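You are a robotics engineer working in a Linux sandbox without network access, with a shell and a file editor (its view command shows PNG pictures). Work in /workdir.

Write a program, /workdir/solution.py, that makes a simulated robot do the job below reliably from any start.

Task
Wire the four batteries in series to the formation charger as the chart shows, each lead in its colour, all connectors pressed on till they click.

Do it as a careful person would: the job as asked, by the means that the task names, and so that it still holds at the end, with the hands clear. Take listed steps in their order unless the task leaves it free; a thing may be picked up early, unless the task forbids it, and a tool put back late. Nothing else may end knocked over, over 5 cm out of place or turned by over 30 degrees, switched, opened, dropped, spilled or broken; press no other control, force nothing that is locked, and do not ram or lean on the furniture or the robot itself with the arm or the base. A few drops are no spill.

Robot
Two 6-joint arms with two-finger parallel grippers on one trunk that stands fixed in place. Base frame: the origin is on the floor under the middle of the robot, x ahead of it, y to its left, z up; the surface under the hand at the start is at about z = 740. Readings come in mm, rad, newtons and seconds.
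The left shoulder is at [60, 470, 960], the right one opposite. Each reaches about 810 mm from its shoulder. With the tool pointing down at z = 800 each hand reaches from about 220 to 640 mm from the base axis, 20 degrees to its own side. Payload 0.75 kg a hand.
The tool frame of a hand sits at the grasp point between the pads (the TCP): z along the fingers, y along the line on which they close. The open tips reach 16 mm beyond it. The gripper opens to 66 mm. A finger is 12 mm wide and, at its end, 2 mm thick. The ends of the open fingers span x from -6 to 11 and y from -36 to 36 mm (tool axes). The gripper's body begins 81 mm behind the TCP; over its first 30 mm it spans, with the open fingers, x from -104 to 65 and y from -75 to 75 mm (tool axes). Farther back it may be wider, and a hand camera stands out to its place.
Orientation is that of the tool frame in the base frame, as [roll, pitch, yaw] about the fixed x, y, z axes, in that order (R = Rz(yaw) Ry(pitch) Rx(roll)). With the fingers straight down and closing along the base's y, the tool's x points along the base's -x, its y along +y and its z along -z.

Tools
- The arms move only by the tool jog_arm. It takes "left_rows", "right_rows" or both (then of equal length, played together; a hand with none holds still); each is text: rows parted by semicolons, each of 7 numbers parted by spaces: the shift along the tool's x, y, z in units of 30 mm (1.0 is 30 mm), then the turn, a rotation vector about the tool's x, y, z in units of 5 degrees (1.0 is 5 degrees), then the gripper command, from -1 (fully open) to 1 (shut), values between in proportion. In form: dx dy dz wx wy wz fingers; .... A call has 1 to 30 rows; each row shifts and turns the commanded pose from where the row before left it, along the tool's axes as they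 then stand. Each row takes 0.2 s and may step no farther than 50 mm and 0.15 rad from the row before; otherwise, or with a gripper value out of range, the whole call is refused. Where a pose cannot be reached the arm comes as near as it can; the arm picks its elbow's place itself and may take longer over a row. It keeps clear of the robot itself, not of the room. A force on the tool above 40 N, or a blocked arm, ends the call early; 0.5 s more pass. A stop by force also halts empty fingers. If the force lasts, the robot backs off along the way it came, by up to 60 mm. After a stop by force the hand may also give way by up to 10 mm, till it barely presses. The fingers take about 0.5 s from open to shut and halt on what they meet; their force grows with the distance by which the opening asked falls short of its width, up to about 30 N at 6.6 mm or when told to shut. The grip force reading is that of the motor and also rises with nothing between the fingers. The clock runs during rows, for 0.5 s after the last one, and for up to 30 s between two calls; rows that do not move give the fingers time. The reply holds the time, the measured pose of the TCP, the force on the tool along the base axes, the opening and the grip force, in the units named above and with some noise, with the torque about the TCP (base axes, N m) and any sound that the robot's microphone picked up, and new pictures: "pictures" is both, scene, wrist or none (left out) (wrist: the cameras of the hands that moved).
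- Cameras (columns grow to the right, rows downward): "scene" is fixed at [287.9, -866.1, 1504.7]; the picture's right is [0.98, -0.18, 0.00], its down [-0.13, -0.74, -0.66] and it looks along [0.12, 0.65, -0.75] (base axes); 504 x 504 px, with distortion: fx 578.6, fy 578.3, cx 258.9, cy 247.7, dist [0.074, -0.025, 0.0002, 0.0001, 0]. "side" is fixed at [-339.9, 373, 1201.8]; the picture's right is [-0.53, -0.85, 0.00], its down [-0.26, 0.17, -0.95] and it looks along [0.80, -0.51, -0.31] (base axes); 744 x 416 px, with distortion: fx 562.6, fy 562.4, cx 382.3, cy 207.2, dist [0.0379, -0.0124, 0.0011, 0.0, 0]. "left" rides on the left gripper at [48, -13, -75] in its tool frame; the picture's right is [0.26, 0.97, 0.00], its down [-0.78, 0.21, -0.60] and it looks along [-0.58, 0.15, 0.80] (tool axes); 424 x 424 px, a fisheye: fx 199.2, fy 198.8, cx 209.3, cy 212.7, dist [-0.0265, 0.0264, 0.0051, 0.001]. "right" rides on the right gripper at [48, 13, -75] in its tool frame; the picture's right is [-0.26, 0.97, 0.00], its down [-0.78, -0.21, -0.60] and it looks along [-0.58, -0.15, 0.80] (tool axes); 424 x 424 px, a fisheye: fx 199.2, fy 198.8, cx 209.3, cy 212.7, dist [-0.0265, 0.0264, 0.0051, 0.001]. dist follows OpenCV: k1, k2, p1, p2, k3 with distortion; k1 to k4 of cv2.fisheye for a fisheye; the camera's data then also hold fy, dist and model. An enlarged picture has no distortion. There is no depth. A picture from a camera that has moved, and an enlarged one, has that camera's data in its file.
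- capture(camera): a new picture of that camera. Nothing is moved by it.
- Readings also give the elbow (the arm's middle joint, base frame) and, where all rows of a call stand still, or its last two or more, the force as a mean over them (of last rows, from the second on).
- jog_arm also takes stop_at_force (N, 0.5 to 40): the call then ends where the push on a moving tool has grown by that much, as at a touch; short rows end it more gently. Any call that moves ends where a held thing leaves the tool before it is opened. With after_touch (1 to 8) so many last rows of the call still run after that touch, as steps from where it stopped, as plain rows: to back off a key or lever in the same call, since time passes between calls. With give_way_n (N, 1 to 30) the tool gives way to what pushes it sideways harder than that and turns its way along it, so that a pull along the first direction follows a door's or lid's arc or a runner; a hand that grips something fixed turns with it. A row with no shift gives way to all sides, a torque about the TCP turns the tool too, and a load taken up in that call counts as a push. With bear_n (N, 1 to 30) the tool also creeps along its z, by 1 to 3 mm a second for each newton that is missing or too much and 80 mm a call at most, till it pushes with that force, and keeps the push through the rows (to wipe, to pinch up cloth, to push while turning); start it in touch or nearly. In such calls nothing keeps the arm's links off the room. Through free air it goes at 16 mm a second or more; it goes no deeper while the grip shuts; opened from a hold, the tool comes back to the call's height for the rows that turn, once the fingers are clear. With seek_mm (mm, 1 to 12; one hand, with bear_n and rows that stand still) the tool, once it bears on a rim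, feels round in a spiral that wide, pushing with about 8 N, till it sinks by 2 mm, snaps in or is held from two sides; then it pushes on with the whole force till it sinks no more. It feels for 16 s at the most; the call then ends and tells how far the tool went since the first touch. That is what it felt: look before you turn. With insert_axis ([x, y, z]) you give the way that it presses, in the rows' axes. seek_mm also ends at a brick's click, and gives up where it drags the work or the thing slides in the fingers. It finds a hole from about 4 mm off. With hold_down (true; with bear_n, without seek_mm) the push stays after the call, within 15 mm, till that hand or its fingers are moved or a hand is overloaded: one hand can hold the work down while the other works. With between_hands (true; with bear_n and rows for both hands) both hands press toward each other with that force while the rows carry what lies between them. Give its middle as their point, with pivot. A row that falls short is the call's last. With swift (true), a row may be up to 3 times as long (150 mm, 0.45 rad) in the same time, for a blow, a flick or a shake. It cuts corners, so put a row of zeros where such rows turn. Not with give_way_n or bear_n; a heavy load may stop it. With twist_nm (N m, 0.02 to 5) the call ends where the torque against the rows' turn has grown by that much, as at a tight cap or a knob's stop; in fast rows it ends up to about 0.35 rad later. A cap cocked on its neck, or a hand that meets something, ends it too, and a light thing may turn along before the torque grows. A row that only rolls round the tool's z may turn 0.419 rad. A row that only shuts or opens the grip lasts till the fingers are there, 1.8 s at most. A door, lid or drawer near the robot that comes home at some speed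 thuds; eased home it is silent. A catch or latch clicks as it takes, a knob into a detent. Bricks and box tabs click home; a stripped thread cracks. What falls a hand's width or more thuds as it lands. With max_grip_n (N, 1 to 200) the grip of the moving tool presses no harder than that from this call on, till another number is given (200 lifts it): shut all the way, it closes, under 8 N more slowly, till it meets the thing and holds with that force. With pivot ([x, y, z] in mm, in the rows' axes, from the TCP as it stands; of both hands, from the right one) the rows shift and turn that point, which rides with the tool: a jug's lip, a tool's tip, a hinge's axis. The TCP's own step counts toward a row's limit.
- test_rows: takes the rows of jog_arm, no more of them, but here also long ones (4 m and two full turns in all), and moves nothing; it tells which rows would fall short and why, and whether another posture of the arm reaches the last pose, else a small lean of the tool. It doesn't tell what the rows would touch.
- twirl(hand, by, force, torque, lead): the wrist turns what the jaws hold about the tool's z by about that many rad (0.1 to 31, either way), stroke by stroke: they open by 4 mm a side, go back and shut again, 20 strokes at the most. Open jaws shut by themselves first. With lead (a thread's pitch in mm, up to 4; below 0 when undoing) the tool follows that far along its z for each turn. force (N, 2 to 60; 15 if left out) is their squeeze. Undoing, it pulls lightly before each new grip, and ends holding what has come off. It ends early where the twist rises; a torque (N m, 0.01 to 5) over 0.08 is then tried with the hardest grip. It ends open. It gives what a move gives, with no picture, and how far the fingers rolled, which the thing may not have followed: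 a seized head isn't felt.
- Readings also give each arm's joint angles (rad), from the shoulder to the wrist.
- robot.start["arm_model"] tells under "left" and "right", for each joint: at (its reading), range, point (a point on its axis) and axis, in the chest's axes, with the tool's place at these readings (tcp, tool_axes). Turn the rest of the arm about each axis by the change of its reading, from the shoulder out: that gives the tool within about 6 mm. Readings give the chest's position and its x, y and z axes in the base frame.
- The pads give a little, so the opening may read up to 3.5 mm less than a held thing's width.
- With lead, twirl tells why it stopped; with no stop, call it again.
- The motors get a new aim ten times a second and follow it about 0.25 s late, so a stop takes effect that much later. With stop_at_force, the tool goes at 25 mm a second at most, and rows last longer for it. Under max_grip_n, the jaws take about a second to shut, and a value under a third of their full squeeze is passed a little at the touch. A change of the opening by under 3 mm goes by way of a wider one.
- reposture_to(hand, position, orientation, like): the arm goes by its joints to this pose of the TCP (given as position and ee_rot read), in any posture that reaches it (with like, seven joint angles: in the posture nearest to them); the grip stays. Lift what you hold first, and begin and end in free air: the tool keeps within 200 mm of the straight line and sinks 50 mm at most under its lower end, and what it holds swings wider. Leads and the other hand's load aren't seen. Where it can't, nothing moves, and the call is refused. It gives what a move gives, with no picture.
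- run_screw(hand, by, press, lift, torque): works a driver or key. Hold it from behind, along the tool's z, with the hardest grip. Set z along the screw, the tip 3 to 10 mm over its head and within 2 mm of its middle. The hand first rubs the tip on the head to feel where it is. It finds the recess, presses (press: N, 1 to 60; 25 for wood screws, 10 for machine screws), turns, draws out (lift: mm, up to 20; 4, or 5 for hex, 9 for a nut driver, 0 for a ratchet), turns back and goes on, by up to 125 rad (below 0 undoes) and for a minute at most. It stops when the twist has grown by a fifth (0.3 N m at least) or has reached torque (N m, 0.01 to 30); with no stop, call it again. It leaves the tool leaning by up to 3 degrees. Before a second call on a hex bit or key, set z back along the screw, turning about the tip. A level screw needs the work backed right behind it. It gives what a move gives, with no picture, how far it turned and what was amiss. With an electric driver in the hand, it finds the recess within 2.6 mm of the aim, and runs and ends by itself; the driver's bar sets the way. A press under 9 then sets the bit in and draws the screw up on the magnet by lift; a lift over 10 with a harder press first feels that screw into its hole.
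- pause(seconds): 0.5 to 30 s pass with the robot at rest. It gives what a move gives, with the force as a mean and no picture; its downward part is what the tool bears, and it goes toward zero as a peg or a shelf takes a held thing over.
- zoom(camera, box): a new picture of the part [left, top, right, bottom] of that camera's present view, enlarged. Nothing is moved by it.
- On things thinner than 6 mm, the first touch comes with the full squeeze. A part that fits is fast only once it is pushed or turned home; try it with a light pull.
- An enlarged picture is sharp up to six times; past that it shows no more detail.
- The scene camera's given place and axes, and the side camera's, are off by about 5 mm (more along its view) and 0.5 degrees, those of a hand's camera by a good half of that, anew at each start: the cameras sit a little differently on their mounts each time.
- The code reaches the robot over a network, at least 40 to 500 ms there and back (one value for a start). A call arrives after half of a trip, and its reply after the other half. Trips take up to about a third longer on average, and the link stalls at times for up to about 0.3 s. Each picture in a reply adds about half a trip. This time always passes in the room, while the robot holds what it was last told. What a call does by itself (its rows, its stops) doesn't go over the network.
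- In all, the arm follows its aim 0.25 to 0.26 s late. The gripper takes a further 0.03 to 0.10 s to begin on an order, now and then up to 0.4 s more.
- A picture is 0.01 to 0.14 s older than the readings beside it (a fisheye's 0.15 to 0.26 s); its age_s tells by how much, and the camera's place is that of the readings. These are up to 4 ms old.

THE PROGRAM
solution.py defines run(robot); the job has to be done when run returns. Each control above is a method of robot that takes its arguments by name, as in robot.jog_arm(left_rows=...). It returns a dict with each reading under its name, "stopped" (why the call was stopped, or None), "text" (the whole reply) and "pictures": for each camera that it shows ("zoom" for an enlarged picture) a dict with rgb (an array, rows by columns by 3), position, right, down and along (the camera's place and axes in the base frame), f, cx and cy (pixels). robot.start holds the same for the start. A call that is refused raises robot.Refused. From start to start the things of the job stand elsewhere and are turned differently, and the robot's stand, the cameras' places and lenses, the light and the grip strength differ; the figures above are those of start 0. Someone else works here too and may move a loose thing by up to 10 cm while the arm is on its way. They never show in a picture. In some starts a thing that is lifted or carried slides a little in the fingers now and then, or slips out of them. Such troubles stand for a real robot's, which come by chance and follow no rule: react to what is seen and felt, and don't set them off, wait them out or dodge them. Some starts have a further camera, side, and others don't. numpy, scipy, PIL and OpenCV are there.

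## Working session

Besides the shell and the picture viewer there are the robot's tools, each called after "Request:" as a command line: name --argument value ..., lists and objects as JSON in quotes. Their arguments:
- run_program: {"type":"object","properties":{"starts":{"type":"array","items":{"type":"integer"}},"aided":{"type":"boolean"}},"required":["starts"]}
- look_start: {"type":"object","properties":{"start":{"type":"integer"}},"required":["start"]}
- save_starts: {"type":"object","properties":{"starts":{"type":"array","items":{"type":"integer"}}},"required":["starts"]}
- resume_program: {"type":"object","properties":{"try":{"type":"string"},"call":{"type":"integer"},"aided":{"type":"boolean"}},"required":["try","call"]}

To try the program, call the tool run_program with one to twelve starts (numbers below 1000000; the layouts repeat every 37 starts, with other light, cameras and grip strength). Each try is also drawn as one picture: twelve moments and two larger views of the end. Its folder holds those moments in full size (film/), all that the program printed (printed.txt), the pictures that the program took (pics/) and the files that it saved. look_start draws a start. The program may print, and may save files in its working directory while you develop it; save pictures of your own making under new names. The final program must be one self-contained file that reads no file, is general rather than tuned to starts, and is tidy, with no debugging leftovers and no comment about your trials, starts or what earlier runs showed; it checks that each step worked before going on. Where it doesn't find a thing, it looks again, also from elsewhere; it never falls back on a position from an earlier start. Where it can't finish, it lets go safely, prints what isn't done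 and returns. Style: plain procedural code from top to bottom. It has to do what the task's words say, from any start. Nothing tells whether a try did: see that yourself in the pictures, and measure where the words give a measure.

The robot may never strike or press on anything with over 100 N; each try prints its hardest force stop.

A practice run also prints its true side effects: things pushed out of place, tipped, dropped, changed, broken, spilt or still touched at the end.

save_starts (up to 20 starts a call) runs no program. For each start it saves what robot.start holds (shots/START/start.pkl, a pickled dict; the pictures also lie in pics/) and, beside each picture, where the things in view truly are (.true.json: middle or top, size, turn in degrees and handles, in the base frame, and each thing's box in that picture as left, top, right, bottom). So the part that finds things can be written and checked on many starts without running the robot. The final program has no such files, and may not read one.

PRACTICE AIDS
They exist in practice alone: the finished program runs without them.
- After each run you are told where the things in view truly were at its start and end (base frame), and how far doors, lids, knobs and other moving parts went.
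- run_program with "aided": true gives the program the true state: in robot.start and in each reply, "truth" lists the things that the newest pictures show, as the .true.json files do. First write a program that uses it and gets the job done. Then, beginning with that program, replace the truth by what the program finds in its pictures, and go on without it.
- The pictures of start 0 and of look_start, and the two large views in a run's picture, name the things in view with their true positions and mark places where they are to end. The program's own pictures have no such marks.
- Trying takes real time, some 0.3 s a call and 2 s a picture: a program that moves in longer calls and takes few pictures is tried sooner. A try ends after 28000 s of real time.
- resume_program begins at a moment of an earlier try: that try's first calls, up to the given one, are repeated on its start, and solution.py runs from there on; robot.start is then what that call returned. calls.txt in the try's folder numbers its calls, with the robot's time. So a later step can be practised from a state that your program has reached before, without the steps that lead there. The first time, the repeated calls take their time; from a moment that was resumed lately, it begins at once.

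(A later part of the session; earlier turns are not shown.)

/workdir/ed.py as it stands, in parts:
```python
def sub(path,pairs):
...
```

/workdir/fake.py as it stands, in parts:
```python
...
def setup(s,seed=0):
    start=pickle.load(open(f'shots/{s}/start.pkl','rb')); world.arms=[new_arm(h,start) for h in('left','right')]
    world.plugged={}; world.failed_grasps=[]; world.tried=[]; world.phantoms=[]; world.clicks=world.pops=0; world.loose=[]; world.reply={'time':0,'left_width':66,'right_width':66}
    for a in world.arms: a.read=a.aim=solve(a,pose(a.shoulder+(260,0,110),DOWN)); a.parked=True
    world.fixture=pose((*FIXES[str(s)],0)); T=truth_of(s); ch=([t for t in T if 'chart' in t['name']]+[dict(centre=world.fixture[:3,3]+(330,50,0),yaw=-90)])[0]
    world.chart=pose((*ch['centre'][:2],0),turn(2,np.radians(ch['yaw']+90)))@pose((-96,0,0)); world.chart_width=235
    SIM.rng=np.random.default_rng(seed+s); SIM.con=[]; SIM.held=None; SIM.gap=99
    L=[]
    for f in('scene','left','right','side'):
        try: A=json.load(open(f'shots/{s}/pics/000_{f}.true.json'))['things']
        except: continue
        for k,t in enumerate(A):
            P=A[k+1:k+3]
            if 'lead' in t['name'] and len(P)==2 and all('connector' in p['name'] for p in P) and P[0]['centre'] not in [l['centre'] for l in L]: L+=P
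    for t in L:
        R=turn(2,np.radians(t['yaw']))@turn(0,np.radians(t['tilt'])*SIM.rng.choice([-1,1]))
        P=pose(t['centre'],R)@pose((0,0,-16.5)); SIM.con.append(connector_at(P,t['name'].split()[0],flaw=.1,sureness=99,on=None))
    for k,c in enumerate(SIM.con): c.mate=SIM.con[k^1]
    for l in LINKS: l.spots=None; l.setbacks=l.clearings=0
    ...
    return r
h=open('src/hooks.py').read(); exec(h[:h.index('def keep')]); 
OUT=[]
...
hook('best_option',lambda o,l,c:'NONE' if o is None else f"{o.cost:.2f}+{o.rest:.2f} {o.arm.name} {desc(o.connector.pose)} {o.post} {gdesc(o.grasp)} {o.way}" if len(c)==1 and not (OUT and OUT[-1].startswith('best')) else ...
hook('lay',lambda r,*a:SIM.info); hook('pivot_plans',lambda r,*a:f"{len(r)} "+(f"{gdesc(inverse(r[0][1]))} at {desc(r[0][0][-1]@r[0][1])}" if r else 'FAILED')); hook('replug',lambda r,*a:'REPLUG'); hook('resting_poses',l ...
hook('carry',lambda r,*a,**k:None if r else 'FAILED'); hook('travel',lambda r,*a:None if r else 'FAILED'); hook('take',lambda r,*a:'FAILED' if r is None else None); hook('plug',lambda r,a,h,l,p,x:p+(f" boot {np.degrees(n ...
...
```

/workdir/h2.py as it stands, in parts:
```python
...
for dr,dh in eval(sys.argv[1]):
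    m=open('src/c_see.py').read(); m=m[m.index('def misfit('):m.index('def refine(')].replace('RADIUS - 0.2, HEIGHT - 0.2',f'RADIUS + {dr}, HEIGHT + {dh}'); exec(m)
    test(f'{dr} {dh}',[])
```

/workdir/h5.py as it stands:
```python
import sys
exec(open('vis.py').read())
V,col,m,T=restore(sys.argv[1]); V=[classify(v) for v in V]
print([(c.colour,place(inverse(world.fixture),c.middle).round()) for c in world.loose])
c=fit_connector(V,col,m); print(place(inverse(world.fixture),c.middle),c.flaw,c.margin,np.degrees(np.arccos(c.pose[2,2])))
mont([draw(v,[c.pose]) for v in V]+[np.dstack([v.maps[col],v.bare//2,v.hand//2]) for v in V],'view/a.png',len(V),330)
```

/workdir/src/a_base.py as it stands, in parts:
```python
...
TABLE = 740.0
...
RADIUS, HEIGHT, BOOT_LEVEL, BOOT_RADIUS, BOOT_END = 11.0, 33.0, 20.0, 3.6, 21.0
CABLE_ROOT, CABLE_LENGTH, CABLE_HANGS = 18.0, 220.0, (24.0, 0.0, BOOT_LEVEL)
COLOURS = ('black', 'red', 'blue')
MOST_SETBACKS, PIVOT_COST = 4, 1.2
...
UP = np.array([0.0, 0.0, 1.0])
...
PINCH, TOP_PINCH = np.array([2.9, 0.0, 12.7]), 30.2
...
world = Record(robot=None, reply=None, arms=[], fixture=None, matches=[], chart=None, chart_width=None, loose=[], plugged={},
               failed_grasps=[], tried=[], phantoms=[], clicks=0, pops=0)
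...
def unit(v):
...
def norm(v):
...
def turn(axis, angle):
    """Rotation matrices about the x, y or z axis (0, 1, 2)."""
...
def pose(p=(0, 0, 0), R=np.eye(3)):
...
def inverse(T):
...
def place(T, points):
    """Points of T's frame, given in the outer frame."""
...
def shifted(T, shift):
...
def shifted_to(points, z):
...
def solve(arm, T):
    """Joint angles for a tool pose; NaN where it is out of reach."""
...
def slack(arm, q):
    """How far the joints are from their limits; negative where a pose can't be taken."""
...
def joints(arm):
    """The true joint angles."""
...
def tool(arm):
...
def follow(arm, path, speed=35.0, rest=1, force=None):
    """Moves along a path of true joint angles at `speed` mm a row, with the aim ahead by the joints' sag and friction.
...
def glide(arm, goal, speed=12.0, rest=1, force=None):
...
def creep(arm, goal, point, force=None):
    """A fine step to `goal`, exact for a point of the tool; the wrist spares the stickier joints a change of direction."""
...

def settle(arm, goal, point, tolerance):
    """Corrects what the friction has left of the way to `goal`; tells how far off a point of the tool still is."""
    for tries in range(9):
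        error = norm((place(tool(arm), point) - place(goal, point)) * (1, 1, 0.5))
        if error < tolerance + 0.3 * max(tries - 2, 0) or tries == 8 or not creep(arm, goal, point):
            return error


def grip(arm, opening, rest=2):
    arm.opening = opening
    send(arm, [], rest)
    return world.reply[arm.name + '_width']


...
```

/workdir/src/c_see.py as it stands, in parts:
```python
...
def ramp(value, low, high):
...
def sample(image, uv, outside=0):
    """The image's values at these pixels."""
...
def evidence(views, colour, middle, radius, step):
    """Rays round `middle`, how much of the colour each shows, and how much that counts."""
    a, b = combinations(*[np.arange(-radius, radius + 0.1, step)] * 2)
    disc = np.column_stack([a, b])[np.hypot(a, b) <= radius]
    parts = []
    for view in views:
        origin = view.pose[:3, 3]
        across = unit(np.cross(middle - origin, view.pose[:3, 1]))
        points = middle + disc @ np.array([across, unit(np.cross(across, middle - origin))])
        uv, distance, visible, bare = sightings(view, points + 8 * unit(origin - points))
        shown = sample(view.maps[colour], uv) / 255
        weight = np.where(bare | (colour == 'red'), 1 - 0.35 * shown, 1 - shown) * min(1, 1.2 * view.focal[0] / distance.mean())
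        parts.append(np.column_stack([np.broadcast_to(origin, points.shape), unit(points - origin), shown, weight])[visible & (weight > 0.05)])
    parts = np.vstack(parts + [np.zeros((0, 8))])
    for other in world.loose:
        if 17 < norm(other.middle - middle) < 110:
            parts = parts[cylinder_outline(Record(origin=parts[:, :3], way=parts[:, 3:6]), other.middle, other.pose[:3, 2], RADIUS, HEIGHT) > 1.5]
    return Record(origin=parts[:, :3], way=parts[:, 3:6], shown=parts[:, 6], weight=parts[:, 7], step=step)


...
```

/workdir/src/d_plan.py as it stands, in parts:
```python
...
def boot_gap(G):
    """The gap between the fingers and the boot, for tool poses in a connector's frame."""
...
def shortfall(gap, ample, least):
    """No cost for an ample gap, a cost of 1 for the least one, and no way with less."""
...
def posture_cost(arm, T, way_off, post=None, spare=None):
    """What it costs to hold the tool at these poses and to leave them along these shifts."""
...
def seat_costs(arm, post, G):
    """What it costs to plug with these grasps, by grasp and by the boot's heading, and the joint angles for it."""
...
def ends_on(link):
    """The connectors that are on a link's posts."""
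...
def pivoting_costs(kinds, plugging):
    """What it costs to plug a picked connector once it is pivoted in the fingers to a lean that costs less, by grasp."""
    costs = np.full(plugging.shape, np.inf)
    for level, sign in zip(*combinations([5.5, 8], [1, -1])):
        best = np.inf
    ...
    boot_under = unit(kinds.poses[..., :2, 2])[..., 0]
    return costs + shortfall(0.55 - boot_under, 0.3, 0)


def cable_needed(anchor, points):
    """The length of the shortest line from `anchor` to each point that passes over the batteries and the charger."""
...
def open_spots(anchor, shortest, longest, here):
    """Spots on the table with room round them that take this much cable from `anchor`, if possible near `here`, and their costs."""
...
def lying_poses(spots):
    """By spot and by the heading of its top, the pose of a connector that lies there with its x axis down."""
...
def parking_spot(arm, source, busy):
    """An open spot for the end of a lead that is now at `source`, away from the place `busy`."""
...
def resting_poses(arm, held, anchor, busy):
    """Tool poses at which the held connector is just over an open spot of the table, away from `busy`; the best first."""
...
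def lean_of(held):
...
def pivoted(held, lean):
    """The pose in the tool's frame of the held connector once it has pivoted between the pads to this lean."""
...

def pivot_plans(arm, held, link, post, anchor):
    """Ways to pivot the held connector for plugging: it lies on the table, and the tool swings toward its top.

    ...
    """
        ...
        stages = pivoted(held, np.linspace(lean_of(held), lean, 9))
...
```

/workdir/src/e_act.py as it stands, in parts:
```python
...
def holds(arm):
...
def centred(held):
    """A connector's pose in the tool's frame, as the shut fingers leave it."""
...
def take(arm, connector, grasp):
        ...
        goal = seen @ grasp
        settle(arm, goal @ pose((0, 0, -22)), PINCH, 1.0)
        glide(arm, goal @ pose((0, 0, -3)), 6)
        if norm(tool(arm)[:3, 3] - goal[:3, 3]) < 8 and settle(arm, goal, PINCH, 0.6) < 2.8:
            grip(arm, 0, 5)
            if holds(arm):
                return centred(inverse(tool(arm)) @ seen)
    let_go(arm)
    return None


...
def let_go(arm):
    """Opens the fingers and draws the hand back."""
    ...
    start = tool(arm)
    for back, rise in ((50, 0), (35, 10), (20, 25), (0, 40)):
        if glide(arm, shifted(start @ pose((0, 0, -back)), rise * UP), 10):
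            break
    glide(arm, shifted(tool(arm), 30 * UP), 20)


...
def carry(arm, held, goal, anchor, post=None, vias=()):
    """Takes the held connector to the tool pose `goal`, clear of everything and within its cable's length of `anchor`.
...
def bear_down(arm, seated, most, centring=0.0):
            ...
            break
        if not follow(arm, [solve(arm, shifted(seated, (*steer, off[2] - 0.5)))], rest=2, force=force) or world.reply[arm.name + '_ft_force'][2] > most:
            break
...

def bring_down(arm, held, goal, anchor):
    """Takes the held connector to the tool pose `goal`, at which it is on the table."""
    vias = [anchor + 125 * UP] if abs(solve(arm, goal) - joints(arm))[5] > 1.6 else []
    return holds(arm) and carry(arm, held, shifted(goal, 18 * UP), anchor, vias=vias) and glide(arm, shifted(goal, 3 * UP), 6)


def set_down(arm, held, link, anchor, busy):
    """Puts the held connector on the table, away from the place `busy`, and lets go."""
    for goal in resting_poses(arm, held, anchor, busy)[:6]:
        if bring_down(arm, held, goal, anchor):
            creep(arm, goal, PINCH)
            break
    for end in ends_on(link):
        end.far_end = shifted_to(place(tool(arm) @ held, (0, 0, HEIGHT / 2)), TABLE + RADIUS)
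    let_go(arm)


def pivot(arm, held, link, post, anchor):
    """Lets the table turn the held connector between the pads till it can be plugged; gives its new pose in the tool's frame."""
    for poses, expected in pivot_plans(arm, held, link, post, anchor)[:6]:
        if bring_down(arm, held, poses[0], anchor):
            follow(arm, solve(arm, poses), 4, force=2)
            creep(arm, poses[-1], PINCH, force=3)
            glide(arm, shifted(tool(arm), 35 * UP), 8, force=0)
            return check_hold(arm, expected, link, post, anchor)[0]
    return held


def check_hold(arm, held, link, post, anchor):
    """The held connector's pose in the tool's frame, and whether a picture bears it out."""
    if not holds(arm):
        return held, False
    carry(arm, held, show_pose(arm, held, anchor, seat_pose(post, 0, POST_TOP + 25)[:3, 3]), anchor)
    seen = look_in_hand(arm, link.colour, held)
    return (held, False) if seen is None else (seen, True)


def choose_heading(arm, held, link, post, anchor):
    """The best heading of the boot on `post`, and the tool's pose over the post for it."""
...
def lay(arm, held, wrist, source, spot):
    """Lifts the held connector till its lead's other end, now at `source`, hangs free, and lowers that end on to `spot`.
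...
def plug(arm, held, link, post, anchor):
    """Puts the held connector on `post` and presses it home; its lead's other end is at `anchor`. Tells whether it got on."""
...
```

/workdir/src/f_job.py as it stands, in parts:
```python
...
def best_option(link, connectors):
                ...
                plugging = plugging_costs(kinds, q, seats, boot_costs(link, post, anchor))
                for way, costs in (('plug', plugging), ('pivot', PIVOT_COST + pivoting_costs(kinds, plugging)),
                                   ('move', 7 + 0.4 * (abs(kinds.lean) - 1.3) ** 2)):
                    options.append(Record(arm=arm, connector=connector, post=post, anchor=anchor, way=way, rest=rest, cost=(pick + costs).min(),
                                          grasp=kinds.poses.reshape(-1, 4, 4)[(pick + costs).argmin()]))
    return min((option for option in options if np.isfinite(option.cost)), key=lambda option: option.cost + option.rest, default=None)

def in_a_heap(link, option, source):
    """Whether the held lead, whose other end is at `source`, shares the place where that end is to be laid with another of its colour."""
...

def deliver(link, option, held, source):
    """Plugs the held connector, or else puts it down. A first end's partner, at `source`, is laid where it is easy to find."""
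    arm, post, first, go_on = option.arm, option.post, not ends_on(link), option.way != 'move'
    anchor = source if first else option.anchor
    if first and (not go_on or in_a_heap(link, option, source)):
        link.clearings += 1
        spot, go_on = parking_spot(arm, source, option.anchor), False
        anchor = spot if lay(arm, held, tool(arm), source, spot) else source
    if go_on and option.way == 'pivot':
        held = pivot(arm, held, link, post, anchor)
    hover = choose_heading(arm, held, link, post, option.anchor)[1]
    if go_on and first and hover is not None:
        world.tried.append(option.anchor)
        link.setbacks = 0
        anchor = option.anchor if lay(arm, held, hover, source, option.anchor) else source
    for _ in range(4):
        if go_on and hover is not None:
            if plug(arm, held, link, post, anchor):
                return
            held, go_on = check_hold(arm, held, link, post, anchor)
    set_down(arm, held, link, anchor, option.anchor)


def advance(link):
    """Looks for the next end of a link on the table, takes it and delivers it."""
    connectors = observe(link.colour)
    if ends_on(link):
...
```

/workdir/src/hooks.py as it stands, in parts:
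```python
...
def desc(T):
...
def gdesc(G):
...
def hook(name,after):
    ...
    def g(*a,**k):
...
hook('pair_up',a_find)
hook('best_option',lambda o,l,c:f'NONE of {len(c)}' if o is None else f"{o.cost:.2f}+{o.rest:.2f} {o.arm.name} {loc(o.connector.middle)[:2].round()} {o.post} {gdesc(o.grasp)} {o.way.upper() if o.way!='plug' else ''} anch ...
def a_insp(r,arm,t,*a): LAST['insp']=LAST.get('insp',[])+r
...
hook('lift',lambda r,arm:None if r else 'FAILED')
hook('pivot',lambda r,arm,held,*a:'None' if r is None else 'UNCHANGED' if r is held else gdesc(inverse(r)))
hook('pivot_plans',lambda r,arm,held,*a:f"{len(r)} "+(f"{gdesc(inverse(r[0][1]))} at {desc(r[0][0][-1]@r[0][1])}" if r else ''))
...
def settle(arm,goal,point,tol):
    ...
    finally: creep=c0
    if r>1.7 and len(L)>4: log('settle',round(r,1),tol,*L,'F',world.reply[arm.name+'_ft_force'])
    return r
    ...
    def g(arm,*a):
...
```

View /workdir/view/a.png

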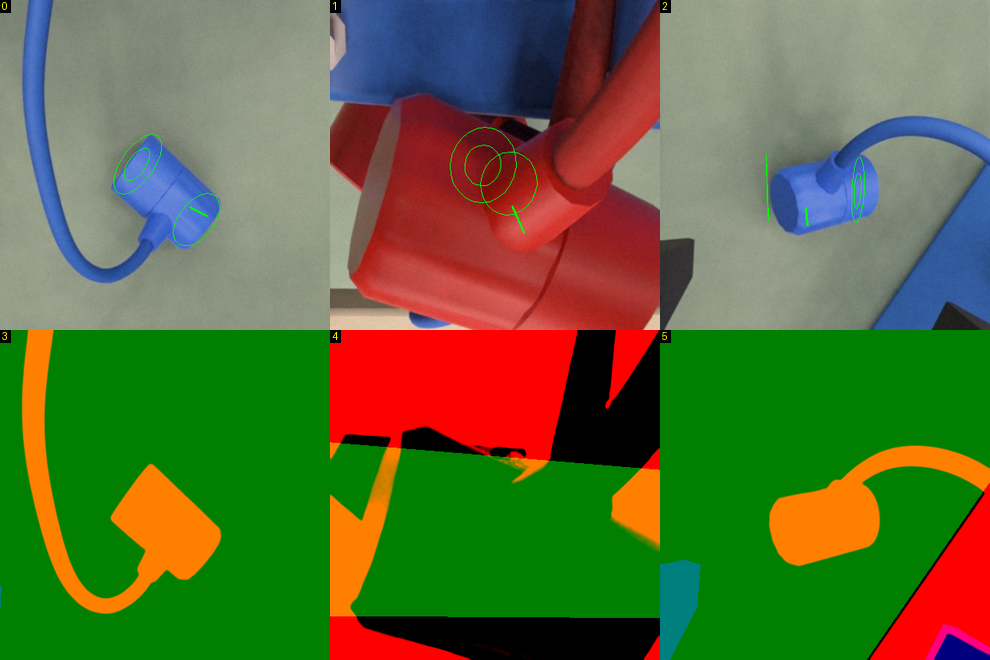

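```bash
cd /workdir; cat > /tmp/e5.py <<'EOF'
from ed import sub
sub('src/c_see.py',[
("""        weight = np.where(bare | (colour == 'red'), 1 - 0.35 * shown, 1 - shown) * min(1, 1.2 * view.focal[0] / distance.mean())
""","""        screened = bare * np.max([sample(view.maps[other], uv) for other in COLOURS if other != colour], axis=0) / 255
        weight = np.where(bare | (colour == 'red'), 1 - 0.35 * shown, 1 - shown) * (1 - screened * (1 - shown))
        weight *= min(1, 1.2 * view.focal[0] / distance.mean())
"""),
])
sub('src/a_base.py',[
(("def settle(","def grip("),'''def felt(arm):
    return np.array(world.reply[arm.name + '_ft_force'])


def settle(arm, goal, point, tolerance):
    """Corrects what the friction has left of the way to `goal`, unless something resists; tells how far off a point of the tool still is."""
    before = felt(arm)
    for tries in range(9):
        error = norm((place(tool(arm), point) - place(goal, point)) * (1, 1, 0.5))
        resisted = tries > 1 and norm(felt(arm) - before) > 15 and norm(felt(arm)) > 20
        if error < tolerance + 0.3 * max(tries - 2, 0) or tries == 8 or resisted or not creep(arm, goal, point):
            return error


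'''),
])
sub('src/d_plan.py',[
("shortfall(0.55 - boot_under, 0.3, 0)","shortfall(0.42 - boot_under, 0.3, 0)"),
(("def pivot_plans(",None),'''def seating_cost(arm, post, held):
    return seat_costs(arm, post, inverse(held)[None])[0].min()


def pivot_plans(arm, held, post, anchor):
    """Ways to pivot the held connector for plugging: it lies on the table, and the tool swings toward its top.

    Each is a cost, the tool's poses and the connector's last pose in the tool's frame; the best come first.
    """
    (spots, spot_cost), plans = open_spots(anchor, 60, 180, tool(arm)[:3, 3]), []
    for lean in np.sign(lean_of(held)) * np.radians([30, 37, 44, 51, 57, 63, 70]):
        stages = pivoted(held, np.linspace(lean_of(held), lean, 9))
        gaps = boot_gap(inverse(stages))
        seating = seating_cost(arm, post, stages[-1]) + min(seating_cost(arm, post, pivoted(held, lean + 0.12 * np.sign(lean))), 4)
        own = shortfall(gaps[-1], 4.0, -0.5) + shortfall(gaps[1:].min(), 1.0, -1.0) + seating / 2
        if abs(lean) > abs(lean_of(held)) - 0.1 or np.isinf(own):
            continue
        rim, dip = np.array([RADIUS, 0, HEIGHT]), np.clip(abs(lean_of(stages)) - np.pi / 2, 0, 0.6)
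        for roll in (0, -0.25, 0.25):
            spin = turn(2, roll - np.arctan2(stages[-1, 2, 1], stages[-1, 2, 0]))
            C = lying_poses(spots)[:, :, None] @ pose(rim, turn(1, dip)) @ pose(-rim, spin)
            T, roots = C @ inverse(stages), place(C[:, :, -1], CABLE_HANGS)
            (first, q_first), (last, q_last) = (posture_cost(arm, T[:, :, k], 35 * UP) for k in (0, -1))
            detour = 20 * (1 - np.sum(C[:, :, -1, :3, 0] * unit(anchor - roots), -1))
            taut = ramp(cable_needed(anchor, roots.reshape(-1, 3)).reshape(detour.shape) + detour, 185, 245)
            cost = own + 0.3 * spot_cost[:, None] + 0.5 * first + last + shortfall(-spin[0, 0], -0.1, -0.4) + abs(roll) + 0.005 * detour + 2.5 * taut
            cost += np.nan_to_num(0.1 * abs(q_first[..., 5] - joints(arm)[5]) + 0.3 * abs(q_first - q_last).max(-1))
            plans += [(cost[k, row.argmin()], T[k, row.argmin()], stages[-1]) for k, row in enumerate(cost) if np.isfinite(row.min())]
    return sorted(plans, key=lambda plan: plan[0])
'''),
])
sub('src/e_act.py',[
(("        settle(arm, goal @ pose((0, 0, -22)), PINCH, 1.0)","    let_go(arm)\n    return None"),'''        settle(arm, goal @ pose((0, 0, -22)), PINCH, 1.0)
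        glide(arm, goal @ pose((0, 0, -12)), 6)
        if settle(arm, goal @ pose((0, 0, -11)), PINCH, 1.8) < 4 and glide(arm, goal @ pose((0, 0, -2)), 6):
            if norm(tool(arm)[:3, 3] - goal[:3, 3]) < 9 and settle(arm, goal, PINCH, 0.6) < 2.4:
                grip(arm, 0, 5)
                if holds(arm):
                    return centred(inverse(tool(arm)) @ seen)
'''),
("""    for back, rise in ((50, 0), (35, 10), (20, 25), (0, 40)):
        if glide(arm, shifted(start @ pose((0, 0, -back)), rise * UP), 10):
            break
    glide(arm, shifted(tool(arm), 30 * UP), 20)
""","""    goals = [shifted(start @ pose((0, 0, -back)), rise * UP) for back, rise in ((50, 0), (35, 10), (20, 25), (0, 40), (-15, 50))]
    for goal in sorted(goals, key=lambda goal: slack(arm, solve(arm, goal)) < 0):
        if glide(arm, goal, 10):
            break
    if slack(arm, solve(arm, shifted(tool(arm), 30 * UP))) > 0:
        glide(arm, shifted(tool(arm), 30 * UP), 20)
"""),
("world.reply[arm.name + '_ft_force'][2] > most","felt(arm)[2] > most"),
(("def bring_down(","def check_hold("),'''def bring_down(arm, held, goal, anchor):
    """Takes the held connector to just over the tool pose `goal`, at which it is on the table; tells whether it got there."""
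    vias = [anchor + 125 * UP] if abs(solve(arm, goal) - joints(arm))[5] > 1.6 else []
    if not (holds(arm) and carry(arm, held, shifted(goal, 22 * UP), anchor, vias=vias)):
        return False
    return glide(arm, shifted(goal, 2 * UP), 6, force=0) and norm(tool(arm)[:3, 3] - goal[:3, 3]) < 15


def set_down(arm, held, link, anchor, busy):
    """Puts the held connector on the table, away from the place `busy`, and lets go."""
    for goal in resting_poses(arm, held, anchor, busy)[:12:2]:
        if bring_down(arm, held, goal, anchor):
            creep(arm, goal, PINCH, force=1)
            break
    for end in ends_on(link):
        end.far_end = shifted_to(place(tool(arm) @ held, (0, 0, HEIGHT / 2)), TABLE + RADIUS)
    let_go(arm)


def pivot(arm, held, link, post, anchor):
    """Lets the table turn the held connector between the pads if it can be plugged better then; gives its pose in the tool's frame."""
    for attempt in range(3):
        cost = seating_cost(arm, post, held)
        able = holds(arm) and cost > PIVOT_COST + 0.5 and place(inverse(held), PINCH)[2] < 15
        plans = [plan for plan in pivot_plans(arm, held, post, anchor) if plan[0] + PIVOT_COST / 2 < cost] if able else []
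        if not plans:
            break
        _, poses, expected = plans[min(3 * attempt, len(plans) - 1)]
        swung = bring_down(arm, held, poses[0], anchor) and follow(arm, solve(arm, poses), 4, force=6)
        for force in (9, 12, 15):
            if swung and tool(arm)[2, 3] > poses[-1, 2, 3] + 1.5 and felt(arm)[2] < 20:
                follow(arm, solve(arm, poses[-1:]), rest=2, force=force)
        glide(arm, shifted(tool(arm), 35 * UP), 8, force=0)
        held = check_hold(arm, expected if swung else held, link, post, anchor)[0]
    return held


'''),
])
sub('src/f_job.py',[
("""                for way, costs in (('plug', plugging), ('pivot', PIVOT_COST + pivoting_costs(kinds, plugging)),
                                   ('move', 7 + 0.4 * (abs(kinds.lean) - 1.3) ** 2)):
                    options.append(Record(arm=arm, connector=connector, post=post, anchor=anchor, way=way, rest=rest, cost=(pick + costs).min(),
                                          grasp=kinds.poses.reshape(-1, 4, 4)[(pick + costs).argmin()]))
""","""                costs = pick + np.minimum(np.minimum(plugging, PIVOT_COST + pivoting_costs(kinds, plugging)), 7 + 0.4 * (abs(kinds.lean) - 1.3) ** 2)
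                options.append(Record(arm=arm, connector=connector, post=post, anchor=anchor, rest=rest, cost=costs.min(),
                                      grasp=kinds.poses.reshape(-1, 4, 4)[costs.argmin()]))
"""),
(("def deliver(","def advance("),'''def deliver(link, option, held, source):
    """Plugs the held connector, or else puts it down.

    A first end's partner, now at `source`, is laid where it is easy to find, or out of the way if this lead isn't to be plugged yet.
    """
    arm, post, first = option.arm, option.post, not ends_on(link)
    anchor, hover = source if first else option.anchor, None
    if not (first and in_a_heap(link, option, source)):
        held = pivot(arm, held, link, post, anchor)
        hover = choose_heading(arm, held, link, post, option.anchor)[1]
    if first:
        spot, wrist = (parking_spot(arm, source, option.anchor), tool(arm)) if hover is None else (option.anchor, hover)
        link.setbacks, link.clearings = 0, link.clearings + (hover is None)
        world.tried.append(spot)
        anchor = spot if lay(arm, held, wrist, source, spot) else source
    for _ in range(0 if hover is None else 4):
        if plug(arm, held, link, post, anchor):
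            return
        held, seen = check_hold(arm, held, link, post, anchor)
        if not seen:
            break
        held = pivot(arm, held, link, post, anchor)
    set_down(arm, held, link, anchor, option.anchor)


'''),
])
sub('src/hooks.py',[
("{o.way.upper() if o.way!='plug' else ''}",""),
("hook('pivot',lambda r,arm,held,*a:'None' if r is None else 'UNCHANGED' if r is held else gdesc(inverse(r)))","hook('pivot',lambda r,arm,held,l,p,a:None if r is held and seating_cost(arm,p,r)<2 else ('UNCHANGED' if r is held else gdesc(inverse(r)))+f' cost {seating_cost(arm,p,r):.1f}')\nhook('bring_down',lambda r,arm,h,g,a:None if r else f'FAILED {(tool(arm)[:3,3]-g[:3,3]).round(1)}')"),
("""f"{gdesc(inverse(r[0][1]))} at {desc(r[0][0][-1]@r[0][1])}\"""","""f"{r[0][0]:.1f} {gdesc(inverse(r[0][2]))} at {desc(r[0][1][-1]@r[0][2])}\""""),
("if r>1.7 and len(L)>4:","if r>2.3:"),
])
sub('fake.py',[("{o.way}",""),("{gdesc(inverse(r[0][1]))} at {desc(r[0][0][-1]@r[0][1])}","{r[0][0]:.1f} {gdesc(inverse(r[0][2]))} at {desc(r[0][1][-1]@r[0][2])}"),
("'left_width':66,","'left_ft_force':[0,0,0],'right_ft_force':[0,0,0],'left_width':66,")])
EOF
python3 /tmp/e5.py; ./build.sh; python3 h5.py runs/027_start112/0133_exam.pkl | head -2; export OMP_NUM_THREADS=1; (timeout 500 python3 fake.py v 16 33 > /tmp/f1.txt 2>&1 &  timeout 500 python3 fake.py v 27 19 > /tmp/f2.txt 2>&1; wait); cat /tmp/f1.txt /tmp/f2.txt | grep -B1 -A1 -E "==|pivot|FAIL|rror|resting" | cut -c1-200
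```

```text
[('blue', array([ 38., 407., 745.])), ('red', array([ 70., 330., 796.]))]
[ 37.05 407.2  746.15] 0.36433349189102365 38.19388451464363 119.08797669711991
== 16 [425, 0] done 5 moves 2 pivots 3 replugs 0 fails 2 92s
best_option 0.36+1.06 left (152.0,246.0,756.0) tilt 0 top@0 boot@-150/0 charger+ lean 0 s 11.0 off 0.0 around -22  cpu 5
--
best_option 7.43+0.00 right (132.1,-193.9,751.0) tilt 90 top@160 boot@70/50 D+ lean 90 s 5.5 off 0.0 around -53  
pivot_plans 0 FAILED 
resting_poses (77.0,-195.0,753.0) tilt 90 top@150 boot@60/38 
best_option 7.27+0.00 right (76.4,-195.3,751.8) tilt 90 top@150 boot@60/37 D+ lean 112 s 8.0 off 0.0 around -60  
pivot_plans 0 FAILED 
resting_poses (37.0,-195.0,753.6) tilt 92 top@165 boot@76/30 
best_option 4.54+0.00 right (36.6,-195.4,752.4) tilt 92 top@165 boot@76/30 D+ lean 90 s 5.5 off 0.0 around -90  
pivot_plans 55 4.5 lean 51 s 5.6 off 0.1 around -90 at (117.0,-195.0,751.0) tilt 90 top@-135 boot@135/14 
plug D+ boot -90 
--
plug B- boot -83 
== 33 [525, -150] done 5 moves 0 pivots 3 replugs 0 fails 0 88s
best_option 0.33+1.82 left (64.0,415.0,756.0) tilt 0 top@0 boot@102/0 charger- lean -24 s 11.0 off 0.0 around -165  
--
best_option 1.99+0.00 left (-28.1,368.3,751.0) tilt 90 top@-57 boot@-147/88 D- lean -90 s 8.0 off 0.0 around 172  
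pivot_plans 58 3.9 lean -51 s 8.0 off 0.0 around 172 at (-13.0,365.0,751.0) tilt 90 top@60 boot@-30/82 
plug D- boot 158 
--
best_option 2.02+0.00 left (-97.5,355.7,751.0) tilt 90 top@-90 boot@0/64 A+ lean -100 s 8.0 off 0.0 around -165  
pivot_plans 189 1.4 lean -51 s 8.0 off 0.0 around -165 at (-143.0,175.0,751.0) tilt 90 top@-150 boot@-60/75 cpu 5
plug A+ boot 165 
--
best_option 5.86+0.00 right (60.6,-213.7,751.0) tilt 90 top@49 boot@139/21 D+ lean 90 s 5.5 off 0.0 around 90  
pivot_plans 37 5.0 lean 51 s 5.5 off 0.0 around 90 at (67.0,-195.0,751.0) tilt 90 top@-75 boot@15/-0 
plug D+ boot 90 
--
plug C+ boot -142 
== 27 [525, 0] done 5 moves 1 pivots 1 replugs 0 fails 0 80s
best_option 0.32+1.37 left (64.0,416.0,756.0) tilt 0 top@0 boot@-92/0 charger- lean -12 s 11.0 off 0.0 around -158  
--
lay True [-152. -274.]->[ -73. -405.] top 1045 near src 5 end off 10 rows 28 
resting_poses (-113.0,-295.0,759.4) tilt 5 top@105 boot@-60/5 
best_option 0.46+2.32 right (-113.5,-295.3,758.6) tilt 5 top@104 boot@-60/5 C- lean 35 s 11.0 off 0.0 around -15  
--
best_option 2.11+0.00 right (32.4,-213.7,751.0) tilt 90 top@103 boot@13/80 D+ lean -90 s 8.0 off 0.0 around 172  
pivot_plans 27 3.8 lean -51 s 8.0 off 0.1 around 173 at (27.0,-205.0,751.0) tilt 90 top@-105 boot@165/83 
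plug D+ boot -142 
--
plug C+ boot -98 
== 19 [425, -200] done 5 moves 0 pivots 1 replugs 0 fails 0 93s
best_option 0.66+1.46 left (149.0,366.0,756.0) tilt 0 top@0 boot@-128/0 charger- lean 12 s 14.0 off 0.0 around -22  
--
best_option 5.47+0.00 left (-112.6,367.9,751.0) tilt 90 top@-47 boot@-137/23 A+ lean -90 s 5.5 off 0.0 around 98  
pivot_plans 18 4.4 lean -70 s 5.5 off 0.0 around 98 at (-83.0,395.0,751.0) tilt 90 top@15 boot@-75/8 
plug A+ boot -128 
```

```bash
cd /workdir; ls; wc -l src/*.py; cat build.sh
```

```text
build.sh
cal18.pkl
cal18p.pkl
caldata.pkl
calobs.pkl
cam.py
core.py
data17_18.pkl
data17_33.pkl
ed.py
ev.sh
ev2.sh
exp.py
fake.py
fixes.json
h1.py
h2.py
h3.py
h4.py
h5.py
kin.py
lg.sh
lib0.py
m1.py
m10.py
m11.py
m12.py
m13.py
m14.py
m15.py
m16.py
m17.py
m18.py
m19.py
m2.py
m20.py
m21.py
m22.py
m23.py
m24.py
m25.py
m26.py
m27.py
m28.py
m29.py
m3.py
m30.py
m4.py
m5.py
m6.py
m7.py
m8.py
m9.py
mont.py
n1.py
n2.py
n3.py
n4.py
n5.py
n6.py
n7.py
p1.py
p2.py
p3.py
p4.py
p5.py
pic_at.py
pics
q1.py
q2.py
q3.py
r1.py
r10.py
r11.py
r12.py
r13.py
r14.py
r2.py
r3.py
r4.py
r5.py
r6.py
r7.py
r8.py
r9.py
runs
s1.py
s2.py
s3.py
s4.py
sheet.py
shots
solution.py
src
src_v1
src_v2
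src_v3
src_v4
src_v5
start0
tr.py
view
vis.py
   376 src/a_base.py
   129 src/b_air.py
   147 src/b_cal.py
   408 src/c_see.py
   269 src/d_plan.py
    27 src/dev.py
   266 src/e_act.py
   150 src/exp.py
   173 src/f_job.py
   136 src/hooks.py
    19 src/x1.py
   151 src/x2.py
    36 src/z_run.py
  2287 total
#!/bin/bash
# ./build.sh         -> dev build (core + run + dev hooks);  ./build.sh X.py -> core + run + dev + X.py ; ./build.sh final
cd /workdir/src; cat [a-y]_*.py > ../core.py
if [ "$1" = final ]; then cat ../core.py z_run.py > ../solution.py; else cat ../core.py z_run.py dev.py ${1:-hooks.py} > ../solution.py; fi
python3 -m pyflakes ../solution.py 2>/dev/null | head; python3 -c "import ast;ast.parse(open('../solution.py').read())"
```

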